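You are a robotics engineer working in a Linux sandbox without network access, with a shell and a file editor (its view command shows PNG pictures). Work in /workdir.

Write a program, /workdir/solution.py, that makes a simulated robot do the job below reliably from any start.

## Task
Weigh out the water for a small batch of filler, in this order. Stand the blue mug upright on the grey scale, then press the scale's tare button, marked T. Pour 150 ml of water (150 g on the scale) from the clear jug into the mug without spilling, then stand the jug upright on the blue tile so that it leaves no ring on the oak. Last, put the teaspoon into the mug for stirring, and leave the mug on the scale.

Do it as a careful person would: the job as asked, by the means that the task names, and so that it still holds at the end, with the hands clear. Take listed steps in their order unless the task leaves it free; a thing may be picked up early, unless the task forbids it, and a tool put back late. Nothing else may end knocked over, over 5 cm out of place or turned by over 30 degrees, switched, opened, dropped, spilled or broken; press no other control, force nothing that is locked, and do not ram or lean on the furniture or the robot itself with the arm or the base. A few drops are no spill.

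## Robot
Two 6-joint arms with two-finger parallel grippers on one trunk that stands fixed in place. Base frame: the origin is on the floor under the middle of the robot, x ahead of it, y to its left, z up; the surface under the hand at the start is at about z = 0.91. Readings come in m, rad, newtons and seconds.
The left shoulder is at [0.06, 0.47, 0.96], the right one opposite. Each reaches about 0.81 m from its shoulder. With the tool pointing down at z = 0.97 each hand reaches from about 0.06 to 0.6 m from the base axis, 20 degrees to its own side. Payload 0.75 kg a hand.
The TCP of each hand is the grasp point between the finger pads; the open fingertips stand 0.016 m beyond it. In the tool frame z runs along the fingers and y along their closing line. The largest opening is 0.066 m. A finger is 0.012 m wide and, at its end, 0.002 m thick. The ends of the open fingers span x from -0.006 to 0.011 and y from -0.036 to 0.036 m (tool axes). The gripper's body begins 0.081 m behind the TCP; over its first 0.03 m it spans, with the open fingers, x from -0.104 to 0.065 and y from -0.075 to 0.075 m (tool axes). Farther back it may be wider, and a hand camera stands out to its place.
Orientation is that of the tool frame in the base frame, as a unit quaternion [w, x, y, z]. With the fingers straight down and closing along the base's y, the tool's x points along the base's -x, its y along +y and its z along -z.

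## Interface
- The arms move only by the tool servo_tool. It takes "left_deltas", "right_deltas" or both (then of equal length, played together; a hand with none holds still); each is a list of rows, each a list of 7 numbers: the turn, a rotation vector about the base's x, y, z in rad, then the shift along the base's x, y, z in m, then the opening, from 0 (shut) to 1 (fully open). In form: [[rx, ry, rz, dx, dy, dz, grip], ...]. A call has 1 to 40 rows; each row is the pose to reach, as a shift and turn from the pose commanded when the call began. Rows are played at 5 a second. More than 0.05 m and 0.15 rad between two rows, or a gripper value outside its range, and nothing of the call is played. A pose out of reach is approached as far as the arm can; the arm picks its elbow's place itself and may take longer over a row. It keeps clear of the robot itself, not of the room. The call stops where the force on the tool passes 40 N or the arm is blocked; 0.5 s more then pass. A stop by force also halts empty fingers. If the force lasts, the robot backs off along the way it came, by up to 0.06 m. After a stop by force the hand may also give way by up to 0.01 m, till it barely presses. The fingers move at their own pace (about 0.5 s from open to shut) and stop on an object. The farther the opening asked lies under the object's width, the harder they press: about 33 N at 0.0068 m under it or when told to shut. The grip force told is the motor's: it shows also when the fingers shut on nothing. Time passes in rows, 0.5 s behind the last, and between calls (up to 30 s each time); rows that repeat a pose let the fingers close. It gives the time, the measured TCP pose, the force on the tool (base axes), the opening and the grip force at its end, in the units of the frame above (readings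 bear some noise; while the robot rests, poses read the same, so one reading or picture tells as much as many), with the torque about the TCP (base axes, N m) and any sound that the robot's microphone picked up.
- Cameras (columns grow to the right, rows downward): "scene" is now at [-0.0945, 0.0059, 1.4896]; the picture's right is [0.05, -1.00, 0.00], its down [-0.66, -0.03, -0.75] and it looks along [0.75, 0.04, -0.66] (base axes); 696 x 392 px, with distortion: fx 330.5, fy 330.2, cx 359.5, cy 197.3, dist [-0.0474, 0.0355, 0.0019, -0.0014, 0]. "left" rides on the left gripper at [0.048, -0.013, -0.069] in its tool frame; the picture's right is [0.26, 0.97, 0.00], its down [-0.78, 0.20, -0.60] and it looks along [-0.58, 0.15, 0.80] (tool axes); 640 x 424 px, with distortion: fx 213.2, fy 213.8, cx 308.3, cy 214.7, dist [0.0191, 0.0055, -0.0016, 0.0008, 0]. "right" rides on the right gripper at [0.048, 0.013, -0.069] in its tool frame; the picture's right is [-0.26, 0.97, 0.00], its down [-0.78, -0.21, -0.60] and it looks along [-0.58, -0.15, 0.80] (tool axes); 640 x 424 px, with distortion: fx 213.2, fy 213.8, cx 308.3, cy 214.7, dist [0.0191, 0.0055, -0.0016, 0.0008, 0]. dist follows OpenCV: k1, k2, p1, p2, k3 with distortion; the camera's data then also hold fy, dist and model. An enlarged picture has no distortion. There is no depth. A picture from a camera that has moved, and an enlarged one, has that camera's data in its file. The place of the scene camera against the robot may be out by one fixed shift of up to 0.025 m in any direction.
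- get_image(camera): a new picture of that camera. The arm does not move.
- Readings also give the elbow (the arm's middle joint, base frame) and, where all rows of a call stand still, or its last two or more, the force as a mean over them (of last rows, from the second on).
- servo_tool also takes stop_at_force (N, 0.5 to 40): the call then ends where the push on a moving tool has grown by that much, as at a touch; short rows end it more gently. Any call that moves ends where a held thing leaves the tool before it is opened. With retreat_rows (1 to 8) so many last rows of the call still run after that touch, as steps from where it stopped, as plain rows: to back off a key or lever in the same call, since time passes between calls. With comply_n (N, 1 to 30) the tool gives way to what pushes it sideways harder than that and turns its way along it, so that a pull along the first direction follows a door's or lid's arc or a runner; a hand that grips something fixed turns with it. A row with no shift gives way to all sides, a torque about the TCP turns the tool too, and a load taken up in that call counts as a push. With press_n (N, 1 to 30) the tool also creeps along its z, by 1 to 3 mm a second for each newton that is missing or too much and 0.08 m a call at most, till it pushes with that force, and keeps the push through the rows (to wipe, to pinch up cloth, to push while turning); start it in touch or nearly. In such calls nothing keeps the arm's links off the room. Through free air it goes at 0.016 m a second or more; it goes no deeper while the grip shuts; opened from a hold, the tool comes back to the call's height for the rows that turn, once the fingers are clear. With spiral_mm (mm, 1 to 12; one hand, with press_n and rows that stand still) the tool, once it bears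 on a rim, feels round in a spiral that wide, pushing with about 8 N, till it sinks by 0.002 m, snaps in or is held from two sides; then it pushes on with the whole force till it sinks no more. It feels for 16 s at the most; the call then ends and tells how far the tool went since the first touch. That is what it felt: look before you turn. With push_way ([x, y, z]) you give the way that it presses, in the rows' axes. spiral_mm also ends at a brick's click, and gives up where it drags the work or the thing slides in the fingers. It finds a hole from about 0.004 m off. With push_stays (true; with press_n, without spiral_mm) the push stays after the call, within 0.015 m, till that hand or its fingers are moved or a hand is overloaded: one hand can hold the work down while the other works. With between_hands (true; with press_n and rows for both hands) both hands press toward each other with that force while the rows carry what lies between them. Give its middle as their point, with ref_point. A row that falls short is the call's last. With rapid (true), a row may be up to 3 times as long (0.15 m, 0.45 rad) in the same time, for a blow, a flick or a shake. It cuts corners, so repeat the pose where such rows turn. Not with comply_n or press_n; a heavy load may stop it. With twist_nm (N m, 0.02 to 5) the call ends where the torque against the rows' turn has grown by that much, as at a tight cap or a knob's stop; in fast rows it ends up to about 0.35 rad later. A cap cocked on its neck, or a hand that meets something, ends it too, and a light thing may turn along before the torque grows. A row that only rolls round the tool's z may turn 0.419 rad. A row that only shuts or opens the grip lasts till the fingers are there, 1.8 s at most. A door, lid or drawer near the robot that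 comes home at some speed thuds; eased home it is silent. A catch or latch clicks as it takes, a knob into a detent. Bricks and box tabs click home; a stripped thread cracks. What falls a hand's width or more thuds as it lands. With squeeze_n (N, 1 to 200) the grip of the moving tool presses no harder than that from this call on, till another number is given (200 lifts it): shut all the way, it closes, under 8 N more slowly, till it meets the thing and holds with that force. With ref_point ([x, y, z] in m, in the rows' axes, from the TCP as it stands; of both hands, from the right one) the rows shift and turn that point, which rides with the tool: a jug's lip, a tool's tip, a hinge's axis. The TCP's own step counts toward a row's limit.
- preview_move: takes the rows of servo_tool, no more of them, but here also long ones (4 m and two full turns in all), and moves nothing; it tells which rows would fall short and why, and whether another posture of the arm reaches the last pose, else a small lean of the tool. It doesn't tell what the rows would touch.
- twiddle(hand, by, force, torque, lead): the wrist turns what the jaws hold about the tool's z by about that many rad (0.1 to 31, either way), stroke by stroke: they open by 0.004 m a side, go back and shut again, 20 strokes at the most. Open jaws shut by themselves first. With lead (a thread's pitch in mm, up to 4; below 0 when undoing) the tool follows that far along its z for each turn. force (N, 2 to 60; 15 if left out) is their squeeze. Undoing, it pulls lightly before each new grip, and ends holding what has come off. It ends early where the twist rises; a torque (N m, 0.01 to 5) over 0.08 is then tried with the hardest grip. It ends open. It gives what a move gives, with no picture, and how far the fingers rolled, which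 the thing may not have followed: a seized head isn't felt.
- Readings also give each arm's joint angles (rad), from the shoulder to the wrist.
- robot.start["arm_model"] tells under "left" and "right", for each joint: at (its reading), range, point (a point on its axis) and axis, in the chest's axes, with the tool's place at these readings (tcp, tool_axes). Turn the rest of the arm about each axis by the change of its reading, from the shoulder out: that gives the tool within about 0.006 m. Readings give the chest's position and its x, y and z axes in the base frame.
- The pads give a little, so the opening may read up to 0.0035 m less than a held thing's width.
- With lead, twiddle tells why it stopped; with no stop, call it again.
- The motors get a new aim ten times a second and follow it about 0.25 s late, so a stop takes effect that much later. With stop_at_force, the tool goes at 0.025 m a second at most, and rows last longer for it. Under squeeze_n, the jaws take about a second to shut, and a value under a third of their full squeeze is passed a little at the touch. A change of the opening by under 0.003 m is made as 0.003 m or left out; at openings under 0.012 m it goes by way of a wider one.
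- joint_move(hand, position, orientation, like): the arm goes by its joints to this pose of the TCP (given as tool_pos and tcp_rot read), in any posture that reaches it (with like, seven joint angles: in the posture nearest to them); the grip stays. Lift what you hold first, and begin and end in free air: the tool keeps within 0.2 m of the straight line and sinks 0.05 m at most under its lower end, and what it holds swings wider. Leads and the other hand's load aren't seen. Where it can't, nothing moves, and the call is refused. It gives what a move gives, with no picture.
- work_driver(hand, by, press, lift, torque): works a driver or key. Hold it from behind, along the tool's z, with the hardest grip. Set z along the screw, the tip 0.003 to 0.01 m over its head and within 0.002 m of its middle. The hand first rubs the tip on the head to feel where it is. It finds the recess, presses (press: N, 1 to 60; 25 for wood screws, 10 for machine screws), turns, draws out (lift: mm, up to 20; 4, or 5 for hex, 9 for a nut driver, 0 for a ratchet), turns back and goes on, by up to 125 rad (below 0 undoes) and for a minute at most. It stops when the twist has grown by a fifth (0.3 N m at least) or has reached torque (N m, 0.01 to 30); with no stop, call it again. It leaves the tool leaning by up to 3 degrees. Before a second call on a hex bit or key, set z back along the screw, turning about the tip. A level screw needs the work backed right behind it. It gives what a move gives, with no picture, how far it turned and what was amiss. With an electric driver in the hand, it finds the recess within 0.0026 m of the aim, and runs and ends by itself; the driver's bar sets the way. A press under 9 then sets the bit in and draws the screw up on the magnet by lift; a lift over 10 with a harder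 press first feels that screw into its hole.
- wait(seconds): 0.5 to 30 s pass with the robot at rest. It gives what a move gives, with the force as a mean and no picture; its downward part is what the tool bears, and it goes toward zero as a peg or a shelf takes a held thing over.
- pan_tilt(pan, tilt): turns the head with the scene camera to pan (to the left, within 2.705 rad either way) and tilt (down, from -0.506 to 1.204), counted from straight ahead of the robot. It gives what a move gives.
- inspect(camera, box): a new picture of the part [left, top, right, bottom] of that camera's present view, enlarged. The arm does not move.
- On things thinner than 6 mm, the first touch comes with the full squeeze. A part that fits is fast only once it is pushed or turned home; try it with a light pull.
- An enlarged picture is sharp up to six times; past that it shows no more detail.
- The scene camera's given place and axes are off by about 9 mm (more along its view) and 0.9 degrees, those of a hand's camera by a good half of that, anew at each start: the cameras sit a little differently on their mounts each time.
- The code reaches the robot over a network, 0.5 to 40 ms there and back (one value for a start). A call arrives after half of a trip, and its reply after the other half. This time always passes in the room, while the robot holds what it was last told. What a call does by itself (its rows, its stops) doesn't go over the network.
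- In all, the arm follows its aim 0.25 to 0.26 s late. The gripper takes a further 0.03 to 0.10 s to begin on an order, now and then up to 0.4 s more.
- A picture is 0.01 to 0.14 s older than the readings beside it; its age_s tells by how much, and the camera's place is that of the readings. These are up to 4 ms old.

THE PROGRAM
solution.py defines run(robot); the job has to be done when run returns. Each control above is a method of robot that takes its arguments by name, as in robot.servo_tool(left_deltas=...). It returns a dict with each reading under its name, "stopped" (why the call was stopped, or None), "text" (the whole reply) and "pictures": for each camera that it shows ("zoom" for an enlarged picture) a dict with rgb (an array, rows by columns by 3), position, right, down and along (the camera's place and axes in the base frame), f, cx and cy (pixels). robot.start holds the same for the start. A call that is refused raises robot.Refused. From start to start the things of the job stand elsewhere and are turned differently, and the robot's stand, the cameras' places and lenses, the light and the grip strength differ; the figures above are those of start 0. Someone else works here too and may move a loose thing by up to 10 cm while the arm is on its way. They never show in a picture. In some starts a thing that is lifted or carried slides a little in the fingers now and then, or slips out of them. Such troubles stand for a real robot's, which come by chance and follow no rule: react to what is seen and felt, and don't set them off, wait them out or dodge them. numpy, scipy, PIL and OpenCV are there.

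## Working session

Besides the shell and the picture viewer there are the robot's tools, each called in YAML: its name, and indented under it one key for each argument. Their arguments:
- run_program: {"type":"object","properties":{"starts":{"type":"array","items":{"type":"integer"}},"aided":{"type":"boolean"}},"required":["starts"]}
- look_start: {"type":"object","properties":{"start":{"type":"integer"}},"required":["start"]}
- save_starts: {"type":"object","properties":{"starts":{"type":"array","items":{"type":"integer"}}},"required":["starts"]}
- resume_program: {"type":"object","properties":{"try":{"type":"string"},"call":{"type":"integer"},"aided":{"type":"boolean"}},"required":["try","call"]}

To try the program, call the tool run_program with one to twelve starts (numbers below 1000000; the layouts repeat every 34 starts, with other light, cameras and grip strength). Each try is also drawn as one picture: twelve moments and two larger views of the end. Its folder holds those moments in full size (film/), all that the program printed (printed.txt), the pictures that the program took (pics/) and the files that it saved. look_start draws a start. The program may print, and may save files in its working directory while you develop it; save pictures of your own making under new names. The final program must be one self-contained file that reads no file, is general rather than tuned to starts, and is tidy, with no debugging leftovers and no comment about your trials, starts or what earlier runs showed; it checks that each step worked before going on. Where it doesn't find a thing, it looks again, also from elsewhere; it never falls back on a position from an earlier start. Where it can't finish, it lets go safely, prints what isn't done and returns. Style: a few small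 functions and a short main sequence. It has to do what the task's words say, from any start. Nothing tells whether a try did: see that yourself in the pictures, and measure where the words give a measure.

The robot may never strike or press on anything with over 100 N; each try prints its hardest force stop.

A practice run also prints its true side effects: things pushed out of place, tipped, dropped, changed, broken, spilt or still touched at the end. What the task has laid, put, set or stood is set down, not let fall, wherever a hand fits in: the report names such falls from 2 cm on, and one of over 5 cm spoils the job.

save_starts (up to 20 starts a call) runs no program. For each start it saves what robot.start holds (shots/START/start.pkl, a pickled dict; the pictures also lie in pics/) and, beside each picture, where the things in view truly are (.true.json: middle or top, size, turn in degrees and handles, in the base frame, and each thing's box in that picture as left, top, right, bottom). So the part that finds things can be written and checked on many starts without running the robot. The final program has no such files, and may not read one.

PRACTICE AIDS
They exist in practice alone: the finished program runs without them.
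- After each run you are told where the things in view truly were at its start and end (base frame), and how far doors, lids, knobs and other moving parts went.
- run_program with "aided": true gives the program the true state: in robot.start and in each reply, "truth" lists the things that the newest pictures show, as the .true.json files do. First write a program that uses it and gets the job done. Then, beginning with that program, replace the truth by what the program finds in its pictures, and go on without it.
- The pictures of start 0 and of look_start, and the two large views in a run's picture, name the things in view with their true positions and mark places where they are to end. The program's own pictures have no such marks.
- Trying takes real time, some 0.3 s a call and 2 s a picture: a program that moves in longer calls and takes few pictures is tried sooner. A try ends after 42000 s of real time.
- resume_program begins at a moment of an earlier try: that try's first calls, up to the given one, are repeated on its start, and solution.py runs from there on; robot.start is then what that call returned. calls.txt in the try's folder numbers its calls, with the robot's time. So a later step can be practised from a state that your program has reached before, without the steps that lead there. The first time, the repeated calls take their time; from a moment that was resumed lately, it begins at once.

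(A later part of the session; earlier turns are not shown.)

```bash
cd /workdir; cat parts/p3.py
```

```text
# -------------------------------------------------------------------------------------- the map

BLUENESS = dict(mug=(1.6, 9), scale=(0.25, 1.0), jug=(0.52, 1.2), tile=(0.7, 1.8), cup=(0.1, 0.7))
WORKTOP = (0.2, -0.56), (0.92, 0.5)


def hull_of(name, pose, more=0.004):
    """Points that enclose a thing."""
    if name in RADIUS:
        points = np.vstack([arc(RADIUS[name] + more, z, 16) for z in (0, HEIGHT[name] + more)])
    else:
        points = grid(*[(-k - more, k + more) for k in HALF[name]], (0, HEIGHT[name]))
    return put(pose, points)


def lies_on(name, pose, points, inset=0.0):
    return (np.abs(put(inv(pose), points)[..., :2]) < np.array(HALF[name]) - inset).all(-1)


def without(things, *names):
    return {name: pose for name, pose in things.items() if name not in names}


def likeness(view, name):
    """For each pixel, from 0 to 1, how much it looks like the thing and not like oak."""
    if name == 'spoon':
        light = view.colour[..., 0]
        fine = np.abs(light - cv2.GaussianBlur(light, (0, 0), view.focal[0] / 300))
        return np.clip(cv2.GaussianBlur(fine, (0, 0), view.focal[0] / 500) / 0.08, 0, 1)
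    blue = view.colour[..., 1] - view.oak
    low, high = BLUENESS[name]
    return np.clip(np.minimum((blue - low) / 0.3 + 0.5, (high - blue) / 0.3 + 0.5), 0, 1)


def scan(view, name, spots):
    """The few likeliest poses of a thing among these spots of the table, with their scores."""
    image = (2 * likeness(view, name) - 1) * (view.mask == 0)
    inside, beside = patch_of(name)
    if len(spots):
        spots = spots[view.sample(image, view.project(spots + inside.mean(0) * [0, 0, 1]))[:, 0] > -0.2]
    if not len(spots):
        return []
    if name in RADIUS:
        yaws = heading((view.camera[:3, 3] - spots).T)[None]
    else:
        yaws = np.arange(0, TURN if name == 'spoon' else np.pi, 0.09)[:, None].repeat(len(spots), 1)
    weights = np.r_[np.full(len(inside), 0.5 / len(inside)), np.full(len(beside), -0.5 / len(beside))]
    turned = (np.vstack([inside, beside]) @ Rotation.from_rotvec(row[:, None] * [0, 0, -1]).as_matrix() for row in yaws)
    votes = (view.sample(image, view.project(spots[:, None] + points)) * weights for points in turned)
    scores = np.array([(vote + (name == 'tile') * 1.5 * np.minimum(vote, 0)).sum(1) for vote in votes])
    found, floor = [], max(0.2, scores.max() - 0.2)
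    while scores.max() > floor and len(found) < 3:
        row, k = np.unravel_index(scores.argmax(), scores.shape)
        found.append((scores.max(), shift(*spots[k]) @ rot('z', yaws[row, k]) @ shift(-0.048 * (name == 'spoon'))))
        scores[:, size(spots - spots[k]) < 0.06] = 0
    return found


def slide(view, name, pose):
    """Move a rough pose over the table to where its edges agree best with the picture."""
    steps = grid(np.arange(-18, 19), np.arange(-9, 10), *[[0]] * 4) * 0.0035
    poses = [pose @ rot('z', turn) for turn in ([0] if name in RADIUS else np.arange(-3, 4) * 0.045)]
    edges = np.vstack([edges_of(name, turned, view.camera, False) + steps[:, None] for turned in poses])
    row, k = divmod(view.agreement(*view.trace(edges), 2).argmax(), len(steps))
    return nudge(poses[row], steps[k])


def spin(views, name, pose, bonus=0.0):
    """Turn a pose on the spot until handle or display lies where the pictures show it; bonus favours staying."""
    poses = [pose @ rot('z', turn) for turn in np.arange(0, TURN, np.pi if name == 'scale' else 0.05)]
    count = 2 * len(HANDLE[name]) if name in HANDLE else sum(map(len, SCALE_FACE))
    scores = sum(view.agreement(*view.trace(np.array([edges_of(name, turned, view.camera)[-count:] for turned in poses])),
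                                1.2, 0.22) for view in views)
    scores[0] += bonus
    return poses[scores.argmax()]


def refine(view, name, pose, spread, reaches, handle=True):
    """Fit a thing's pose, free within spread, to the picture. Gives it with the share of matching edges."""
    def model(x, _):
        return view.camera, edges_of(name, nudge(pose, x), view.camera, handle)

    step, share, *_ = fit_edges([view], model, np.array(spread) + 1e-6, reaches)
    return nudge(pose, step), share


def locate(view, name, pose, lift=0.0):
    """From a rough pose of a thing on the table to the exact one, with the share of matching edges."""
    spread = [0.02, 0.02, lift, 0, 0, 0.2]
    pose, share = refine(view, name, slide(view, name, pose), spread, [10, 8, 6, 4, 3, 2] if lift else [4, 3, 2], False)
    if name in ('scale', *HANDLE):
        pose, share = refine(view, name, spin([view], name, pose), spread, [3, 2, 2])
    return pose, share


def match(view, name, pose):
    """The share of a thing's edges that the picture shows at this pose; None if too few are in sight."""
    if view.shows(view.project(edges_of(name, pose, view.camera)[:, :3])).sum() < 30:
        return None
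    return refine(view, name, pose, [0.001] * 3 + [0, 0, 0.02], [3, 2])[1]


def strayed(view, name, pose, share):
    """True if the picture shows a thing a little way off, and clearly better than with this share at this pose."""
    found, better = locate(view, name, pose)
    return better > max(share + 0.12, 0.4) and size((found - pose)[:2, 3]) > 0.009


def sticks_out(view, mug):
    """How well the picture shows both sides of a spoon's handle that leans on the mug's rim."""
    ways = grid(np.arange(0, TURN, 0.04), (0.25, 0.35, 0.45), (0, np.pi), (0.034, 0.037), (0.021, 0.026, 0.031))
    poses = [mug @ rot('z', way) @ shift(out, 0, HEIGHT['mug']) @ rot('y', np.pi / 2 + lean) @ rot('x', flip)
             @ shift(down, 0, -0.003) for way, lean, flip, out, down in ways]
    sides = [curves(SPOON_SIDE[:10] * [1, side, 1]) for side in (-1, 1)]
    traces = [view.trace(np.array([carried(pose, side) for pose in poses])) for side in sides]
    return np.minimum(*[view.agreement(*trace, 1.2) for trace in traces]).max()


# The display's digits 0 to 9 and its g, as bitmaps of 26 rows by 16 columns.
GLYPHS = np.unpackbits(np.frombuffer(bytes.fromhex(
    '07e00ff81ffc1e3c3c1e3c1e3c1e3c1e3c1e3c1e3c1e3c1e3c1e3c1e3c1e3c1e1e3c1ffc0ff807f0000000000000000000000000'
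    '03e00fe01fe03fe039e001e001e001e001e001e001e001e001e001e001e001e003e03ffe3fff3ffe000000000000000000000000'
    '07f01ffc1ffc3e3e3c1e181e001e003e007c00fc01f803f007c00f801f003e003e007ffe7fff7ffe000000000000000000000000'
    '0ff01ff83ffc7c3e783e001e003e003c03f803f003f801fc003e001e781e781e7e3e3ffe1ffc0ff0000000000000000000000000'
    '007c00fc01fc01fc03fc03fc073c0f3c0e3c1c3c3c3c383c787c7fff7fff7fff003c003c003c0038000000000000000000000000'
    '1ffc3ffe3ffe3e003c003c003c003ff83ffc3ffe3e3e001f001f000f001f7c1e3e3e3ffe1ffc07f0000000000000000000000000'
    '03f00ff81ffc1f3e3e1c3c003c003ce07ff87ffc7e3e7c1e7c1e3c1f3c1e3c1e1e3e1ffe0ffc07f0000000000000000000000000'
    '3ffe7ffe3ffe001e001e003c0078007800f000f001e001e003c003c007c007800780078007800700000000000000000000000000'
    '07f01ffc3ffc3e3e3c1e3c1e3c1e3e3e0ffc0ff81ffc3e3e3c1e7c1f7c1f7c1f3c1e3ffe1ffc0ff8000000000000000000000000'
    '07f01ff81ffc3e3e3c1e7c1e7c1e7c1e3c1f3e3f3fff1fff0fde001e001e1c1e3e3c3ffc1ff80fe0000000000000000000000000'
    '000000000000000000001fce3ffe3e7e7c3e781e781e781e781e781e781e781e7c3e3ffe3ffe0f9e001e001e3c3e3ffc1ff80ff0'
), np.uint8)).reshape(11, 26, 16).astype(np.float32)


def display_corners(scale, more=0.0):
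    return put(scale, DISPLAY + grid((-0.026 - more, 0.026 + more), (-0.008 - more, 0.008 + more), [0]))


def read_display(view, scale):
    """The share of the display's ink that the best reading explains, and that reading in grams."""
    grey, readings = cv2.GaussianBlur(view.rgb.mean(2, dtype=np.float32) + 1, (0, 0), 0.5), []
    glyphs = [cv2.GaussianBlur(glyph, (0, 0), 0.7, borderType=cv2.BORDER_CONSTANT) for glyph in GLYPHS]
    for count, cell in ((1, 0.000757), (2, 0.000757), (3, 0.000695)):
        spots = grid(20.5 - np.arange(42), np.arange(92) - 45.5, [0])[:, [1, 0, 2]] * cell + DISPLAY
        face = view.sample(grey, view.project(put(scale, spots)).reshape(42, 92, 2))
        ink = 1 - face / cv2.morphologyEx(face, cv2.MORPH_CLOSE, np.ones((9, 9)))
        ink /= np.percentile(ink[8:-8, 8:-8], 96) + 1e-3
        gains = np.array([2 * cv2.matchTemplate(ink, glyph, cv2.TM_CCORR) - np.sum(glyph ** 2) for glyph in glyphs])
        first = 25 - 8 * count
        digits = np.array([gains[:10, :, first + 16 * k:][..., :17] for k in range(count)])
        gain = digits.max(1).sum(0) + gains[10, :, first + 16 * count + 9:][:, :17]
        row, column = np.unravel_index(gain.argmax(), gain.shape)
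        share = gain.max() / (np.sum(ink[row:row + 26, column:column + 76] ** 2) + 1)
        readings.append((share, int(''.join(map(str, digits[:, :, row, column].argmax(1))))))
    return max(readings)


class Table:
    """The places of the things, as the head camera sees them, and the state of the work."""

    def __init__(self, robot):
        self.robot, self.things, self.views, self.arms = robot, {}, {}, []
        self.correction, self.wide = np.eye(4), None
        self.wet, self.blind, self.grams = False, False, 0

    def face(self):
        self.robot.pan_tilt(pan=0.0, tilt=0.75)
        self.wide = View(self.robot.get_image(camera='scene')['pictures']['scene'])
        self.wide.camera = self.correction @ self.wide.camera
        self.wide.find_oak()

    def zoom(self, points, name=None, finest=950):
        """An enlarged picture of these points, in which all that may cover the named thing is masked."""
        view = View(self.robot.inspect(camera='scene', box=self.wide.box_round(points))['pictures']['zoom'], finest)
        view.camera, view.oak = self.correction @ view.camera, self.wide.oak
        for other, pose in without(self.things, name).items():
            if name and other in RADIUS and size(pose[:2, 3]) < size(points.mean(0)[:2]) + 0.1:
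                view.hide(hull_of(other, pose))
        if name == 'spoon':
            self.hide_scale_marks(view)
        for arm in self.arms:
            view.hide_balls(arm.balls())
            if name and arm.load not in (None, name):
                view.hide(hull_of(arm.load, arm.pose() @ arm.hold))
        return view

    def hide_scale_marks(self, view):
        """Mask the scale's rim and controls, which are as thin and shiny as the spoon."""
        marks = edges_of('scale', self.things['scale'], view.camera)[:, :3]
        view.hide_balls(np.c_[marks, np.full(len(marks), 0.005)])
        view.hide(display_corners(self.things['scale']))

    def search(self, name, eye):
        """Look for a thing all over the table, with the head or a hand as the eye; True if it was found."""
        overview = eye.zoom(grid(*zip(*WORKTOP), [TABLE, TABLE + 0.1]), name)
        spots = grid(*[np.arange(*span, 0.005 if name == 'spoon' else 0.008) for span in zip(*WORKTOP)], [TABLE])
        spots = spots[overview.shows(overview.project(spots + [0, 0, HEIGHT[name] / 2]))]
        rivals = {other: pose for other, pose in without(self.things, name).items()
                  if BASE.get(name) != other and BASE.get(other) != name}
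        for other, pose in rivals.items():
            overview.hide(hull_of(other, pose))
        if BASE.get(name) in self.things:
            spots[lies_on(BASE[name], self.things[BASE[name]], spots), 2] += HEIGHT[BASE[name]]
        found = []
        for score, rough in scan(overview, name, spots):
            view = eye.zoom(hull_of(name, rough, 0.05 if name in HANDLE else 0.02), name)
            pose, share = locate(view, name, rough, 0 if self.views else 0.03)
            if share > (0.6 if name == 'cup' else 0.36) and clearance(np.r_[pose[:3, 3], 0.01][None], rivals) > 0:
                found.append((score + share, pose, view))
        if found:
            _, self.things[name], view = max(found, key=lambda entry: entry[0])
            if eye is self:
                self.views.setdefault(name, view)
        return bool(found)

    def update(self, name):
        """Find a thing again near where it was; True if it is there."""
        pose = self.things[name]
        view = self.zoom(hull_of(name, pose, 0.05 if name in HANDLE else 0.02), name)
        if match(view, name, pose) is None:
            return True
        pose, share = refine(view, name, pose, [0.004, 0.004, 0, 0, 0, 0.04], [5, 3, 2, 2])
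        elsewhere = locate(view, name, pose)
        if elsewhere[1] > share + 0.1:
            pose, share = elsewhere
        if share > 0.36:
            self.things[name] = pose
        return share > 0.36

    def level(self):
        """Correct the head camera's height and tilt so that the things have their known sizes."""
        names = [name for name in self.views if name not in ('cup', 'spoon')]
        views, pivot = [self.views[name] for name in names], shift(0.55, 0, TABLE)
        lift = np.mean([self.things[name][2, 3] for name in names]) - TABLE

        def change(x):
            return nudge(pivot, np.r_[0, 0, x[0] - lift, x[1:3], 0]) @ inv(pivot)

        def placed(x, i):
            return shift(*x[3 + 3 * i:5 + 3 * i], -lift) @ self.things[names[i]] @ rot('z', x[5 + 3 * i])

        def model(x, i):
            camera = change(x) @ views[i].camera
            return camera, edges_of(names[i], placed(x, i), camera)

        x = fit_edges(views, model, [0.02, 0.015, 0.015] + [0.03, 0.03, 0.1] * len(names), [4, 3, 2, 2])[0]
        self.things.update({name: placed(x, i) for i, name in enumerate(names)})
        self.correction = change(x) @ self.correction
        for view in views + [self.wide]:
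            view.camera = change(x) @ view.camera
```

```bash
cd /workdir; cat parts/p4.py parts/p5.py
```

```text
# ------------------------------------------------------------------------------------- the arms
# The joints are: turn and lean of the shoulder, bend of the elbow, and twist, bend and roll of the wrist.

SHOULDER = dict(left=np.array([0.06, 0.47, 0.96]), right=np.array([0.06, -0.47, 0.96]))
UPPER_ARM, FOREARM, HAND = 0.3058, 0.3, 0.1997
LOWEST, HIGHEST = np.array([[-1.9, -1.3, 0.0, -2.6, 0.15, -3.0], [1.9, 1.38, 2.6, 2.6, 2.17, 3.0]])
REACH = 0.6
FRICTION = np.array([0.003, 0.013, 0.009, 0.004, 0.004, 0.003])
STIFFNESS = np.array([80, 80, 80, 40, 40, 40])
WIDEST = 0.066
TIP = shift(0.0025, 0, 0.016)
GRIPPER = np.array([[0, y, -0.098, 0.024] for y in (-0.055, -0.02, 0.02, 0.055)]
                   + [[0.048, y, -0.075, 0.019] for y in (-0.013, 0.013)]
                   + [[-0.045, 0, -0.11, 0.03], [-0.08, 0, -0.112, 0.036], [0, 0, -0.14, 0.04], [0, 0, -0.2, 0.045]])
FINGER = np.array([[0.0025, 0.002, 0.011, 0.006], [0.0025, 0.005, -0.005, 0.01], [0.0025, 0.009, -0.028, 0.016],
                   [0.0025, 0.012, -0.058, 0.022]])
# Upright solids: middle along the thing's x, half length, half width, rounding, top.
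SOLIDS = dict(mug=[(0, 0, 0, 0.039, 0.095), (0.055, 0.015, 0, 0.008, 0.085)],
              jug=[(0, 0, 0, 0.042, 0.12), (0.06, 0.018, 0, 0.007, 0.11)], cup=[(0, 0, 0, 0.046, 0.115)],
              scale=[(0, 0.065, 0.09, 0.02, 0.019)], tile=[(0, 0.075, 0.0375, 0, 0.008)],
              spoon=[(0, 0.06, 0, 0.013, 0.013)], trunk=[(0, 0, 0.05, 0.15, 0.8)])


def links(side, joints):
    """The poses of elbow, wrist and tool."""
    turn, lean, bend, twist, tip, roll = joints
    elbow = shift(*SHOULDER[side]) @ rot('z', turn) @ rot('y', lean) @ shift(z=UPPER_ARM)
    wrist = elbow @ rot('y', bend) @ shift(z=FOREARM)
    return elbow, wrist, wrist @ rot('z', twist) @ rot('y', tip) @ rot('z', roll) @ shift(z=HAND)


def wrist_of(side, pose):
    return put(pose, [0, 0, -HAND]) - SHOULDER[side]


def solve(side, pose, reach=UPPER_ARM + FOREARM):
    """The joints for a pose of the tool, or for the nearest that keeps the wrist within reach."""
    wrist = wrist_of(side, pose)
    stretch = min(size(wrist), reach) ** 2 - UPPER_ARM ** 2 - FOREARM ** 2
    bend = np.arccos(np.clip(stretch / (2 * UPPER_ARM * FOREARM), -1, 1))
    lean = heading([wrist[2], size(wrist[:2])]) - heading([UPPER_ARM + FOREARM * np.cos(bend), FOREARM * np.sin(bend)])
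    rest = (rot('z', heading(wrist)) @ rot('y', lean + bend)).T @ pose
    return np.array([heading(wrist), lean, bend, heading(rest[:, 2]), np.arccos(np.clip(rest[2, 2], -1, 1)),
                     heading([-rest[2, 0], rest[2, 1]])])


def levers(side, joints):
    """The Jacobian of the tool's pose."""
    elbow, wrist, pose = links(side, joints)
    axes = np.array([[0, 0, 1], elbow[:3, 1], elbow[:3, 1], wrist[:3, 2], (wrist @ rot('z', joints[3]))[:3, 1], pose[:3, 2]])
    arms = pose[:3, 3] - np.array([SHOULDER[side]] * 2 + [elbow[:3, 3]] + [wrist[:3, 3]] * 3)
    return np.vstack([np.cross(axes, arms).T, axes.T])


def tool(point, azimuth, pitch, roll=0.0):
    """The tool with its fingertips at a point, pitched down; unrolled, its camera is underneath."""
    return shift(*point) @ rot('z', azimuth) @ rot('y', np.pi / 2 + pitch) @ rot('z', roll) @ inv(TIP)


def between(start, end, step=0.02, turn=0.08):
    """Poses on the straight way from start to end."""
    way = gap(start, end)
    count = int(max(size(way[:3]) / step, size(way[3:]) / turn)) + 1
    return [nudge(start, way * (k + 1) / count) for k in range(count)]


def finger_edges(opening):
    lines = []
    for side in (-1, 1):
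        def spot(across, back, out=0.0):
            return [0.0025 + across, side * (opening / 2 + out + 0.041 * back), 0.016 - back]

        lines += [np.linspace(spot(-0.0057, 0.003), spot(-0.017, 0.05), 14), np.linspace(spot(-0.003, 0), spot(0.003, 0), 6),
                  np.linspace(spot(0.006, 0.004, 0.0022), spot(0.0146, 0.04, 0.0127), 12)]
        lines += [np.linspace(spot(k * 0.001, 0.024), spot(k * 0.0072, 0.048), 7) for k in (-1, 1)]
    return curves(*lines)


def clearance(balls, things):
    """The least distance from balls (x, y, z, radius) to the things."""
    least = np.inf
    for name, pose in things.items():
        x, y, z = ((balls[:, :3] - pose[:3, 3]) @ pose[:3, :3]).T
        for middle, length, width, rounding, top in SOLIDS[name]:
            aside = np.hypot(np.maximum(np.abs(x - middle) - length, 0), np.maximum(np.abs(y) - width, 0)) - rounding
            outside = np.hypot(np.maximum(aside, 0), np.maximum(z - top, 0))
            least = min(least, (outside + np.minimum(np.maximum(aside, z - top), 0) - balls[:, 3]).min())
    return least


class Drift:
    """How far a hand's true pose in the map lies from its reading: a Gaussian process over the joints."""
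    SPREAD = np.r_[0.015, 0.025, 0.025, 0.035, 0.035, 0.045, 0.022, 0.016, 0.008, 0.002, 0.002, 0.002]

    def __init__(self, side):
        self.side, self.seen, self.weights, self.gram = side, [], None, None

    def causes(self, joints):
        """What joint offsets, a shift of the map and a shift of the tool would do to the pose."""
        shifts = np.vstack([np.c_[np.eye(3), links(self.side, joints)[2][:3, :3]], np.zeros((3, 6))])
        return np.c_[levers(self.side, joints), shifts] * self.SPREAD

    def kernel(self, joints, others):
        causes, local = self.causes(joints), np.diag([0.004] * 3 + [0.009] * 3) ** 2
        return np.hstack([causes @ theirs.T + local * np.exp(-size(joints - other) ** 2) for other, theirs, *_ in others])

    def add(self, joints, error, covariance):
        self.seen.append((joints, self.causes(joints), error, covariance))
        self.gram = np.vstack([self.kernel(entry[0], self.seen) for entry in self.seen])
        self.gram += block_diag(*[entry[3] for entry in self.seen])
        self.weights = np.linalg.solve(self.gram, np.concatenate([entry[2] for entry in self.seen]))

    def mean(self, joints):
        return self.kernel(joints, self.seen) @ self.weights if self.seen else np.zeros(6)

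    def covariance(self, joints):
        prior = self.kernel(joints, [(joints, self.causes(joints))]) + np.diag([0.0015] * 3 + [0.005] * 3) ** 2
        if not self.seen:
            return prior
        shared = self.kernel(joints, self.seen)
        return prior - shared @ np.linalg.solve(self.gram, shared.T)


def find_mount(view, opening):
    """Where a hand's camera truly sits on the tool, from the fingers in its picture."""
    edges, steps = finger_edges(opening), grid(*[np.arange(-9, 10) * 0.001] * 3, *[[0]] * 3)
    rough = steps[view.agreement(*view.trace(edges - steps[:, None])).argmax()]
    step, share, *_ = fit_edges([view], lambda x, _: (nudge(view.camera, x), edges), [0.004] * 3 + [0.002] * 3,
                                [5, 3, 2, 2], rough)
    return nudge(view.camera, step) if share > 0.5 else view.camera


def map_edges(things, camera):
    """The edges of the mapped things that a camera can see."""
    parts = []
    for name, pose in things.items():
        edges = edges_of(name, pose, camera)
        for other in RADIUS.keys() & things.keys() - {name}:
            edges[hidden_by(other, things[other], edges[:, :3], camera[:3, 3], 0.003), 2] = 10
        parts.append(edges)
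    return np.vstack(parts)


def register(views, things, pivot, covariance):
    """Move the things as one, turning about the pivot, until they match the pictures.

    Gives that motion, its covariance, and the number of edge points that match.
    """
    random, root, elite = np.random.default_rng(0), np.linalg.cholesky(covariance), np.zeros((1, 6))
    for count, width, blur in ((4000, 1.1, 4), (2000, 0.3, 3), (1500, 0.15, 2), (1000, 0.07, 1.2)):
        tries = np.vstack([elite, random.choice(elite, count) + width * random.normal(size=(count, 6))])
        steps, scores = tries @ root.T, -0.002 * size(tries) ** 2
        for view in views:
            edges = map_edges(things, view.camera)
            edges = edges[(edges[:, 2] < 5) & (put(inv(view.camera), edges[:, :3])[:, 2] > 0.03)][::2]
            if len(edges):
                local = np.c_[edges[:, :3] - pivot, edges[:, 3:]].reshape(-1, 3)
                edges = (local @ Rotation.from_rotvec(-steps[:, 3:]).as_matrix()).reshape(len(tries), -1, 6)
                edges[..., :3] += pivot + steps[:, None, :3]
                scores += view.agreement(*view.trace(edges), blur)
        elite = tries[np.argsort(-scores)[:count // 100]]

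    def motion(x):
        return nudge(shift(*pivot), root @ x) @ shift(*-pivot)

    def model(x, i):
        camera = inv(motion(x)) @ views[i].camera
        return camera, map_edges(things, camera)

    x, share, matches, left = fit_edges(views, model, [2.0] * 6, [4, 3, 3, 2, 2], elite[0])
    return motion(x), root @ left @ root.T, matches * (share > 0.3)


def skin(name):
    """Points all over a thing, in its own frame."""
    if name == 'spoon':
        return np.vstack([SPOON_BOWL[::3], SPOON_SIDE[::3] * [1, 0, 1]])
    foot, top = WALL[name]
    rings = [arc(foot + (top - foot) * k + 0.001, HEIGHT[name] * k, 17) for k in np.linspace(0, 1, 9)]
    return np.vstack(rings + [HANDLE[name][::2] * [1.07, 1, 1]])


SKIN = {name: skin(name) for name in ('mug', 'jug', 'spoon')}


class Arm:
    """One arm. Its poses are true poses in the map; it makes up for its own drift, sag and friction."""

    def __init__(self, robot, side, table):
        self.robot, self.side, self.table, self.reply = robot, side, table, robot.start
        self.sent = self.reading()
        self.goal, self.sag, self.slack = solve(side, self.sent), np.zeros(6), np.zeros(6)
        self.drift, self.offset = Drift(side), np.zeros(6)
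        self.opening, self.load, self.hold = self.width(), None, np.eye(4)
        self.home, self.wide = None, View(robot.start['pictures'][side])
        self.wide.camera = inv(self.sent) @ self.wide.camera
        self.mount = find_mount(self.wide, self.opening)
        table.arms.append(self)

    def other(self):
        return next(arm for arm in self.table.arms if arm is not self)

    def width(self):
        return self.reply[self.side + '_grip_width']

    def reading(self):
        pose = shift(*self.reply[self.side + '_tool_pos'])
        pose[:3, :3] = Rotation.from_quat(np.roll(self.reply[self.side + '_tcp_rot'], -1)).as_matrix()
        return pose

    def pose(self, joints=None):
        joints = solve(self.side, self.reading()) if joints is None else joints
        return nudge(links(self.side, joints)[2], self.drift.mean(joints))

    def joints_for(self, pose):
        rough = solve(self.side, nudge(pose, -self.offset), REACH)
        return solve(self.side, nudge(pose, -self.drift.mean(rough)), REACH)

    def balls(self, pose=None, opening=None):
        """Balls that enclose the fingers (the first eight), the hand and the forearm."""
        pose, opening = self.pose() if pose is None else pose, self.width() if opening is None else opening
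        fingers = FINGER + [0, opening / 2, 0, 0]
        local = np.vstack([fingers, fingers * [1, -1, 1, 1], GRIPPER])
        elbow, wrist, _ = links(self.side, solve(self.side, pose))
        forearm = np.c_[np.linspace(wrist[:3, 3], elbow[:3, 3], 7)[1:], np.full(6, 0.04)]
        return np.vstack([np.c_[put(pose, local[:, :3]), local[:, 3]], forearm])

    def ease(self, poses):
        """How far these poses lie within the arm's reach and its joints' limits, a radian counting as 0.1 m."""
        poses = [nudge(pose, -self.offset) for pose in poses]
        joints = np.array([solve(self.side, pose, REACH) for pose in poses])
        spare = REACH - max(size(wrist_of(self.side, pose)) for pose in poses)
        limits = np.c_[np.delete((joints - LOWEST) * [1, 1, 1, 1, 2.5, 1], 2, 1), HIGHEST - joints]
        return min(max(spare - 0.01, min(spare, spare / 3)), 0.1 * limits.min())

    def room(self, poses, things, opening, touched=(), load=None, hold=None):
        """The least margin over these poses, up to 0.035 m. Fingers and load may meet what is touched."""
        least = min(self.ease(poses), 0.035)
        if least < -0.01:
            return least
        balls = np.array([self.balls(pose, opening) for pose in poses])
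        ends, rest = balls[:, :8].reshape(-1, 4), balls[:, 8:].reshape(-1, 4)
        if load:
            points = np.vstack([put(pose @ hold, SKIN[load]) for pose in poses])
            ends = np.vstack([ends, np.c_[points, np.zeros(len(points))]])
        low = rest if 'table' in touched else np.vstack([ends, rest])
        things = dict(without(things, load), trunk=flat(-0.05, 0, 0))
        return min(least, clearance(rest, things), clearance(ends, without(things, *touched)),
                   (low[:, 2] - low[:, 3]).min() - TABLE)

    def play(self, goals, push=0.0, stops=2):
        """Move through these joint positions, bearing down with push newtons.

        A vessel is carried in short stretches, since a change of the opening tells that it has slid.
        Near full stretch friction alone can trip the force limit; there the move goes on after so many stops.
        """
        aims, lift, stride = [self.sent], WEIGHT.get(self.load, 0) - push, 3 if self.load in RADIUS else 40
        for goal in goals:
            self.slack, self.goal = np.clip(self.slack + 4 * (goal - self.goal), -FRICTION, FRICTION), goal
            lead = self.sag + self.slack + lift * levers(self.side, goal)[2] / STIFFNESS
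            joints = np.clip(goal + lead, LOWEST - 0.03, HIGHEST + 0.02)
            aims += between(aims[-1], links(self.side, joints)[2], 0.045, 0.14)
        for first in range(1, len(aims), stride):
            part, width = aims[first:first + stride], self.width()
            rows = [np.r_[np.roll(gap(self.sent, aim), 3), min(1, self.opening / WIDEST)].tolist() for aim in part]
            self.reply, self.sent = self.robot.servo_tool(**{self.side + '_deltas': rows}), part[-1]
            stopped = self.reply['stopped'] or ('out of reach' if 'out of reach' in self.reply['text'] else '')
            if stopped:
                self.sent = self.reading()
                self.relax()
            if self.load and (self.width() < 0.001 or 'left the' in stopped):
                name, self.load = self.load, None
                self.relax()
                raise Trouble(f'the {name} has slipped out of the {self.side} hand')
            if self.load and abs(self.width() - width) > 0.0012:
                self.relax()
                raise Slid(f'the {self.load} has slid in the {self.side} hand')
            if 'force' in stopped and stops and size(wrist_of(self.side, self.sent)) > REACH - 0.025:
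                return self.play(goals[size(np.array(goals) - self.goal).argmin():], push, stops - 1)
            if stopped:
                raise Stopped(f'the {self.side} arm was {stopped}')

    def descend(self, pose, push=0.0):
        """Come down from just above a pose until the hand or its load bears; a halt higher up may be mere friction."""
        self.follow([shift(z=0.014) @ pose], 0.006)
        try:
            halts = 0
            for height in np.arange(0.006, -0.036, -0.004):
                before = self.reading()[2, 3]
                self.play([self.joints_for(shift(z=height) @ pose)], stops=int(height > 0))
                firm = self.reply[self.side + '_force'][2] > 15
                halts = halts + 1 if before - self.reading()[2, 3] < (0.0028 if firm else 0.0012) else 0
                if height < 0 and halts > max(self.pose()[2, 3] - pose[2, 3], 0) / 0.003:
                    break
            if push:
                self.play([self.goal], push, 0)
        except (Stopped, Slid):
            if self.pose()[2, 3] > pose[2, 3] + 0.01:
                raise

    def relax(self):
        """Take the place where the arm is as its goal."""
        self.goal, self.slack = solve(self.side, self.reading()), np.zeros(6)

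    def settle(self, within=0.0015):
        """Work off what the soft joints still lack of their goal."""
        for _ in range(5):
            miss = gap(self.reading(), links(self.side, self.goal)[2])
            if size(miss[:3]) < within and size(miss[3:]) < 10 * within:
                return
            lack = self.goal - solve(self.side, self.reading())
            onward = self.slack * np.sign(lack) > 0.8 * FRICTION
            self.sag = np.clip(self.sag + 0.9 * lack * (onward | (np.abs(lack) > FRICTION)), -0.09, 0.09)
            self.slack = np.where(np.abs(lack) > 0.002, np.sign(lack) * FRICTION, self.slack)
            self.play([self.goal])

    def follow(self, poses, step=0.015, within=0.0015):
        """Move on straight lines through these poses."""
        way = [self.pose(self.goal)]
        for pose in poses:
            way += between(way[-1], pose, step, 4 * step)
        self.play([self.joints_for(pose) for pose in way[1:]])
        self.settle(within)

    def ways_to(self, target):
        """Ways to a pose, lower ones first. A vessel stays upright on them; the spoon rises away from the edge."""
        start = self.pose(self.goal)
        for slope, rise in product((0.8, 0) if self.load == 'spoon' else [0], (0, 0.004, 0.025, 0.05, 0.08, 0.12, 0.16)):
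            ends, top = [], max(start[2, 3], target[2, 3]) + rise
            for pose in (start, target):
                lift = min(top - pose[2, 3], 0.02 * (rise > 0) + 2 * rise)
                aside = target[:2, 3] - pose[:2, 3] if slope else SHOULDER[self.side][:2] - pose[:2, 3]
                ends.append(shift(*((slope or 0.35) * lift * aside / (size(aside) + 1e-9)), lift) @ pose)
            if self.load in RADIUS:
                across = between(*ends, 0.015, 0.06)
            else:
                first, last = (np.clip(self.joints_for(pose), LOWEST + 0.1, HIGHEST - 0.1) for pose in ends)
                count = int(max(np.abs(last - first)[:3].sum() / 0.07, np.abs(last - first).max() / 0.12)) + 2
                across = [self.pose(joints) for joints in np.linspace(first, last, count)]
            yield between(start, ends[0]) * (rise > 0) + across + between(ends[1], target)

    def travel(self, target, within=0.003):
        """Go to a pose by the lowest way that keeps clear of everything; a load needs less room below."""
        def room(poses):
            hold = self.hold @ shift(z=0.01)
            return self.room(poses, self.table.things, max(self.width(), self.opening), (), self.load, hold)

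        enough = min(0.028, room([self.pose(self.goal)]), room([target])) - 0.004
        best = (-1, None)
        for way in self.ways_to(target):
            goals = [self.joints_for(pose) for pose in way]
            if np.abs(np.diff([self.goal] + goals, axis=0)).max() < 0.5:
                best = max(best, (room(way), goals), key=lambda entry: entry[0])
            if best[0] > enough:
                break
        if best[0] < min(enough, 0.004):
            raise Trouble(f'the {self.side} arm has no clear way')
        self.play(best[1])
        self.settle(within)

    def grip(self, opening):
        self.opening = opening
        self.play([self.goal])

    def park(self):
        side = np.sign(SHOULDER[self.side][1])
        self.travel(tool([0.3, 0.52 * side, 1.175], 0.15 * side, 1.25), 0.02)

    def view(self, box=None, finest=1e4):
        """A picture from the hand's camera, or an enlarged part of it, with the fingers and the other arm masked."""
        if box is None:
            view = View(self.robot.get_image(camera=self.side)['pictures'][self.side])
        else:
            view = View(self.robot.inspect(camera=self.side, box=box)['pictures']['zoom'], finest)
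        view.camera = self.mount
        for side, stretch in product((-1, 1), (((0, 0.005), (0.03, 0.017)), ((0.03, 0.017), (0.05, 0.04), (0.075, 0.05)))):
            view.hide([[0.0025 + across * (0.007 + flare * back), side * (self.width() / 2 + out), 0.018 - back]
                       for back, thick in stretch for out, flare in ((-0.002, 0.25), (thick, 0.05)) for across in (-1, 1)])
        view.camera = self.pose() @ self.mount
        view.hide_balls(self.other().balls())
        return view

    def zoom(self, points, name=None, finest=450):
        self.wide.camera = self.pose() @ self.mount
        view = self.view(self.wide.box_round(points), finest)
        view.oak = self.wide.oak
        return view

    def look(self):
        """Find the hand's true pose from what its camera sees of the map. Gives the picture."""
        view, joints = self.view(), solve(self.side, self.reading())
        bare = view.mask.copy()
        if self.load:
            view.hide(hull_of(self.load, self.pose() @ self.hold, 0.006))
        motion, spread, matches = register([view], self.table.things, self.pose()[:3, 3], self.drift.covariance(joints))
        if matches >= 50:
            error = gap(self.reading(), inv(motion) @ self.pose())
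            self.drift.add(joints, error, 16 * spread + np.diag([0.0008] * 3 + [0.003] * 3) ** 2)
            self.offset = self.drift.mean(joints) * [1, 1, 1, 0, 0, 0]
        view.camera, view.mask, self.wide = self.pose() @ self.mount, bare, view
        view.find_oak()
        return view

    def vessel_hold(self):
        """How the vessel sits in the hand, from its camera and the head's; it may have swung down."""
        own, hold, most = self.look(), self.hold, 22
        pose, guess = self.pose(), self.pose() @ self.hold
        head, pivot = self.table.zoom(hull_of(self.load, guess, 0.05)), put(pose, [0, 0, 0.005])
        ray, hinge = (pivot - head.camera[:3, 3]) / size(pivot - head.camera[:3, 3]), pose[:3, 1]
        spread = block_diag(0.004 ** 2 * (np.eye(3) - 0.7 * np.outer(ray, ray)),
                            0.045 ** 2 * (np.eye(3) + 4 * np.outer(hinge, hinge)))
        down = hinge * np.sign(np.cross(guess[:3, 3] - pivot, [0, 0, -1]) @ hinge)
        for swing in (0, 0.25, 0.5, 0.8):
            swung = nudge(shift(*pivot), np.r_[0, 0, 0, swing * down]) @ shift(*-pivot) @ guess
            motion, _, matches = register([head, own], {self.load: swung}, pivot, spread)
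            if matches > most:
                most, hold = 1.15 * matches, inv(pose) @ motion @ swung
        return hold

    def spoon_hold(self):
        """How the spoon sits in the hand: as before, unless its camera clearly shows it slid or swung."""
        view, pinch = self.view(), shift(put(inv(self.hold), TIP[:3, 3])[0])
        view.camera, view.mask = self.mount, 0 * view.mask
        moves = grid(np.arange(-6, 13) * 0.002, (-0.001, 0, 0.001), (0, 0.003, 0.006), np.arange(-3, 12) * 0.08)
        holds = [self.hold @ pinch @ shift(*move[:3]) @ rot('y', move[3]) @ inv(pinch) for move in moves]
        scores = view.agreement(*view.trace(np.array([edges_of('spoon', hold, view.camera) for hold in holds])), 1.5, 0.1)
        slight = (np.abs(moves[:, 0]) < 0.007) & (np.abs(moves[:, 3]) < 0.17)
        return holds[scores.argmax()] if scores.max() > scores[slight].max() + 0.035 else self.hold

    def track(self):
        """Bring the load's place in the hand up to date. Gives how far it has moved."""
        before, self.hold = self.hold, self.spoon_hold() if self.load == 'spoon' else self.vessel_hold()
        return size(put(self.hold, SKIN[self.load]) - put(before, SKIN[self.load])).max()

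    def check_hold(self):
        if self.track() > 0.028:
            raise Slid(f'the {self.load} has slid in the {self.side} hand')

    def headroom(self):
        """How far the load hangs over the table, the scale and the tile."""
        points = put(self.pose() @ self.hold, SKIN[self.load])
        bases = {name: self.table.things[name] for name in BASE.values()}
        return min(points[:, 2].min() - TABLE, clearance(np.c_[points, np.zeros(len(points))], bases))

    def hoist(self):
        """Lift the load clear of what is under it, also if it gives in the fingers meanwhile."""
        for _ in range(3):
            if self.headroom() < 0.01:
                with suppress(Slid):
                    self.follow([shift(z=0.022 - max(self.headroom(), 0)) @ self.pose(self.goal)], 0.008, 0.003)
                self.track()
```

```bash
cd /workdir; cat parts/p6.py
```

```text
# ------------------------------------------------------------------------------------- planning
# An option is a triple of margin (m of room and reach to spare), merit and plan.

def best(options, what):
    """The plan with the highest score among those that have a margin at all."""
    margin, _, plan = top(options)
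    if margin < 0:
        raise Trouble(f'there is no way to {what}')
    return plan


def top(options):
    """The option with the highest score. Beyond 0.018 m more margin counts less."""
    return max((option for option in options if option[0] > 0.002), default=(-1, 0, None),
               key=lambda option: option[0] + option[1] - 0.5 * max(option[0] - 0.018, 0))


def grasps(name, kind):
    """Ways to hold a thing, in its own frame: (tool pose, opening to come with, merit)."""
    if kind == 'handle':
        # The fingers hold best where they cross the handle's upper corner.
        x, z, flattest = dict(mug=(0.067, 0.072, 0.6), jug=(0.077, 0.098, 0.3))[name]
        return [(tool((0.044, 0, z - (x - 0.044) * np.tan(pitch)), np.pi, pitch), 0.04, -0.004 - 0.14 * (pitch - 0.75) ** 2)
                for pitch in np.arange(flattest, 0.91, 0.15)]
    if kind == 'stem':
        return [(tool((-0.03, 0, 0.001), turn, pitch), 0.03, -0.02 * abs(pitch - 1.5))
                for turn, pitch in grid((0, np.pi), (1.0, 1.2, 1.4, 1.57, 1.75))]
    return [(rot('z', angle) @ tool((0.0365, way * 0.011 / np.tan(pitch), HEIGHT[name] - 0.022), way * np.pi / 2, pitch),
             0.03, -0.2 * min(pitch - 1.25, 0) ** 2)
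            for angle, way, pitch in grid(np.linspace(1.25, TURN - 1.25, 13), (-1, 1),
                                          (0.9, 1.05, 1.2, 1.45) if kind == 'rim' else [0.75])]


def backed(pose, distance):
    """The pose from which the tool comes in: back along its fingers and up."""
    way = np.array([0, 0, 1]) - pose[:3, 2]
    return shift(*(distance * way / size(way))) @ pose


def hover(pose):
    """The pose from which the hand's camera has a good look at what the tool is to meet."""
    return shift(z=0.012) @ pose @ shift(z=-0.095)


def outward(arm, pose):
    return heading(pose[:3, 3] - SHOULDER[arm.side])


def pick_room(arm, name, place, grasp, opening):
    pose, things = place @ grasp, {**arm.table.things, name: place}
    touched = (name, 'table', 'scale') if place[2, 3] > TABLE + 0.012 else (name, 'table')
    return arm.room([pose, backed(pose, 0.035), hover(pose), shift(z=0.028) @ pose], things, opening, touched)


def grips(arms, name, kinds, uses):
    """Options to take a thing so that each use, which gives options for an arm and a hold, has room too."""
    for arm, kind in product(arms, kinds):
        for grasp, opening, merit in grasps(name, kind):
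            margin = pick_room(arm, name, arm.table.things[name], grasp, opening)
            for use in uses if margin > 0.002 else ():
                later, worth, _ = top(use(arm, inv(grasp)))
                margin, merit = min(margin, later), merit + worth
            yield margin, merit, (arm, grasp, opening)


def placings(arm, name, hold, places, support):
    """Options to stand a vessel at one of these places, each a pair of pose and merit."""
    things = arm.table.things
    start = arm.pose() if arm.load else things[name] @ inv(hold)
    for place, merit in places:
        pose = place @ inv(hold)
        sweep = abs(gap(start, pose)[5])
        if sweep < 2.6 and arm.ease([pose]) > 0.002:
            way = [start] + between(start, shift(z=0.03) @ pose, 0.2, 0.5)
            if np.abs(np.diff([solve(arm.side, pose) for pose in way], axis=0)).max() < 1.5:
                margin = arm.room([pose, shift(z=0.028) @ pose], things, 0.03, (support, 'table'), name, hold)
                yield min(margin, arm.ease(way[1:])), merit - 0.002 * sweep, place


def scale_places(arm, hold):
    """Options to stand the mug on the scale: near its middle, in reach of both arms, the handle off the controls."""
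    scale = arm.table.things['scale']

    def cost(spot, weight=0):
        left, right = (size((put(scale, spot) - SHOULDER[side])[:2]) for side in ('left', 'right'))
        return size(spot[:2] - [0, 0.012]) + 4 * max(left - 0.73, 0) + weight * max(right - 0.63, 0)

    def merit(place):
        off_controls = size(put(place, [0.07, 0, 0]) - np.array([BUTTON, DISPLAY])).min()
        return 0.2 * min(off_controls - 0.1, 0) - 0.15 * cost(place[:3, 3])

    spots = grid(np.arange(-6, 7) * 0.007, np.arange(-4, 8) * 0.007, [HEIGHT['scale']])
    spots = spots[size(spots - BUTTON) > 0.085]
    spots = {tuple(min(spots, key=lambda spot: cost(spot, weight))) for weight in (0, 3)}
    places = [shift(*spot) @ rot('z', yaw) for spot in spots for yaw in np.arange(0, TURN, TURN / 24)]
    return placings(arm, 'mug', hold, [(scale @ place, merit(place)) for place in places], 'scale')


def tile_places(arm, hold):
    """Options to stand the jug on the tile."""
    tile = arm.table.things['tile']
    places = [(flat(*put(tile, [along, 0, 0])[:2], outward(arm, tile) + np.pi + swing, TABLE + HEIGHT['tile']),
               -0.3 * abs(along) - 0.005 * abs(swing)) for along, swing in grid(np.arange(-2, 3) * 0.012, np.arange(-5, 6) * 0.2)]
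    return placings(arm, 'jug', hold, places, 'tile')


def handy_places(arm, name):
    """Places near a vessel's own where its handle is easy to take, with merits, the best first."""
    pose, places = arm.table.things[name], []
    grasp, opening, _ = grasps(name, 'handle')[0]
    for pull, aside, swing in grid((-0.025, 0, 0.03, 0.07, 0.12), (-0.03, 0, 0.03), np.arange(-6, 7) * 0.25):
        place = flat(*pose[:2, 3], outward(arm, pose) + np.pi, pose[2, 3]) @ shift(pull, aside) @ rot('z', swing)
        room = pick_room(arm, name, place, grasp, opening)
        if place[0, 3] > WORKTOP[0][0] + 0.07:
            places.append((place, max(room, -0.02) - 0.004 * abs(swing) - 0.1 * np.hypot(pull, aside)))
    return sorted(places, key=lambda entry: -entry[1])


def presses(arms, things):
    """Options to press the tare button with the lowest corner of the shut fingers."""
    button = things['scale'] @ shift(*BUTTON)
    for arm, swing, pitch, roll in product(arms, np.arange(-4, 5) * 0.3, np.arange(0.65, 1.6, 0.13), (0, -0.7, 0.7)):
        pose = tool(button[:3, 3], outward(arm, button) + swing, pitch, roll)
        pose = pose @ shift(*(np.tanh(4 * pose[2, :2]) * [0.004, 0.002]))
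        margin = arm.room([pose, backed(pose, 0.05)], things, 0, ('scale', 'table'))
        yield margin, 0.012 * pitch - 0.003 * abs(roll), (arm, pose)


def pouring(arm, way, lip, tilt):
    """The jug's pose, tilted toward the heading way over the part of its rim at the angle lip from its handle."""
    mug = arm.table.things['mug']
    toward = SHOULDER[arm.side][:2] - mug[:2, 3]
    aim = mug[:2, 3] + toward / size(toward) * np.clip(size(toward) - 0.78, 0, 0.007)
    back = np.interp(tilt, [0, 0.6, 0.85], [0.062, 0.017, 0.01])
    steep = max(tilt, 0.6)
    over = (0.016 + (RADIUS['mug'] - min(back, 0.017)) * np.cos(steep)) / np.sin(steep)
    return (flat(*aim, way, mug[2, 3] + HEIGHT['mug'] + over) @ shift(-back) @ rot('y', tilt)
            @ shift(-0.039, 0, -HEIGHT['jug']) @ rot('z', -lip))


def pour_poses(arm, way, lip, hold):
    return [pouring(arm, way, lip, tilt) @ inv(hold) for tilt in (0, 0.3, 0.6, 0.85, 1.1, 1.4)]


def apart(balls, others):
    return (size(balls[:, None, :3] - others[:, :3]) - balls[:, 3:] - others[:, 3]).min()


def swept(arm, hold, poses):
    """Balls round an arm and the jug in its hand, over these poses of the tool."""
    jug = [np.c_[put(pose @ hold, grid([0], [0], (0.02, 0.06, 0.1))), np.full(3, 0.047)] for pose in poses]
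    return np.vstack(jug + [arm.balls(pose, 0.01) for pose in poses])


def sight(things, camera, balls):
    """By how much, up to 0.015 m, the lines from a camera to the display pass the things and these balls."""
    points = np.linspace(display_corners(things['scale']), camera[:3, 3], 50).reshape(-1, 3)
    lines = np.c_[points, np.zeros(len(points))]
    return min(clearance(lines, without(things, 'scale', 'jug')), apart(lines, balls), 0.015)


def pours(arm, hold):
    """Options to pour from the jug: way, lip, and whether the head camera sees the display meanwhile."""
    things = arm.table.things
    for swing, lip in grid(np.arange(-6, 7) * 0.2, (-2.1, -1.85, -1.57, -1.3, 1.3, 1.57, 1.85, 2.1)):
        way = outward(arm, things['mug']) + swing + np.pi + lip
        poses = pour_poses(arm, way, lip, hold)
        if arm.ease(poses) > 0.002 and np.abs(np.diff([solve(arm.side, pose) for pose in poses], axis=0)).max() < 1.0:
            jug = np.vstack([put(pose @ hold, SKIN['jug']) for pose in poses])
            if clearance(np.c_[jug, np.zeros(len(jug))], dict(mug=things['mug'])) > 0.009:
                seen = max(sight(things, arm.table.wide.camera, swept(arm, hold, poses[2:])), 0)
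                merit = 2 * seen - 0.01 * abs(abs(lip) - 1.57) - 0.003 * abs(swing)
                yield arm.room(poses, things, 0.01, ('mug',), 'jug', hold), merit, (way, lip, seen > 0.005)


def lookouts(arm, busy):
    """Options to watch the scale's display with a free hand, clear of the balls that the other one sweeps."""
    things = arm.table.things
    display = things['scale'] @ shift(*DISPLAY)
    for swing, pitch, distance in grid(np.arange(-4, 5) * 0.3, (0.6, 0.8, 1.0, 1.2), (0.17, 0.22, 0.28)):
        pose = tool(display[:3, 3], outward(arm, display) + swing, pitch) @ shift(z=-distance)
        if arm.ease([pose]) > 0.002:
            margin = min(arm.room([pose], things, WIDEST), apart(arm.balls(pose, WIDEST), busy) - 0.02)
            yield margin, 3 * sight(things, pose @ arm.mount, busy) - 0.003 * abs(swing) - 0.01 * abs(pitch - 0.9), pose


def watched_pours(arm):
    """Options to pour from the jug as it is held: way, lip, and a lookout for the other hand where one is needed."""
    table = arm.table
    for margin, merit, (way, lip, seen) in pours(arm, arm.hold):
        if seen and not table.blind:
            yield margin, merit + 0.05, (way, lip, None)
        elif margin > 0.002:
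            busy = swept(arm, arm.hold, pour_poses(arm, way, lip, arm.hold) + [arm.pose()])
            room, worth, lookout = top(lookouts(arm.other(), busy))
            yield margin, merit + max(room + worth, 0) / 2, (way, lip, lookout)


def dips(arm, hold):
    """Options to hold the spoon upright in the mug, its bowl just over the bottom."""
    things = arm.table.things
    mug = things['mug']
    for swing, lean in grid(np.arange(-4, 5) * 0.25, (-0.24, -0.12, 0, 0.12, 0.24)):
        spoon = (flat(*mug[:2, 3], outward(arm, mug) + swing, mug[2, 3] + 0.055) @ rot('y', np.pi / 2 + lean)
                 @ rot('x', np.pi) @ shift(-0.03, 0, -0.008))
        pose = spoon @ inv(hold)
        poses = [pose, shift(z=0.05) @ pose, shift(z=0.11) @ pose, backed(pose, 0.05)]
        fingers = clearance(arm.balls(pose, 0.02)[:8], dict(mug=mug))
        margin = min(arm.room(poses, things, 0.02, ('mug', 'scale'), 'spoon', hold), fingers + 0.01)
        yield margin, -0.003 * abs(swing) - 0.01 * abs(lean), pose
```

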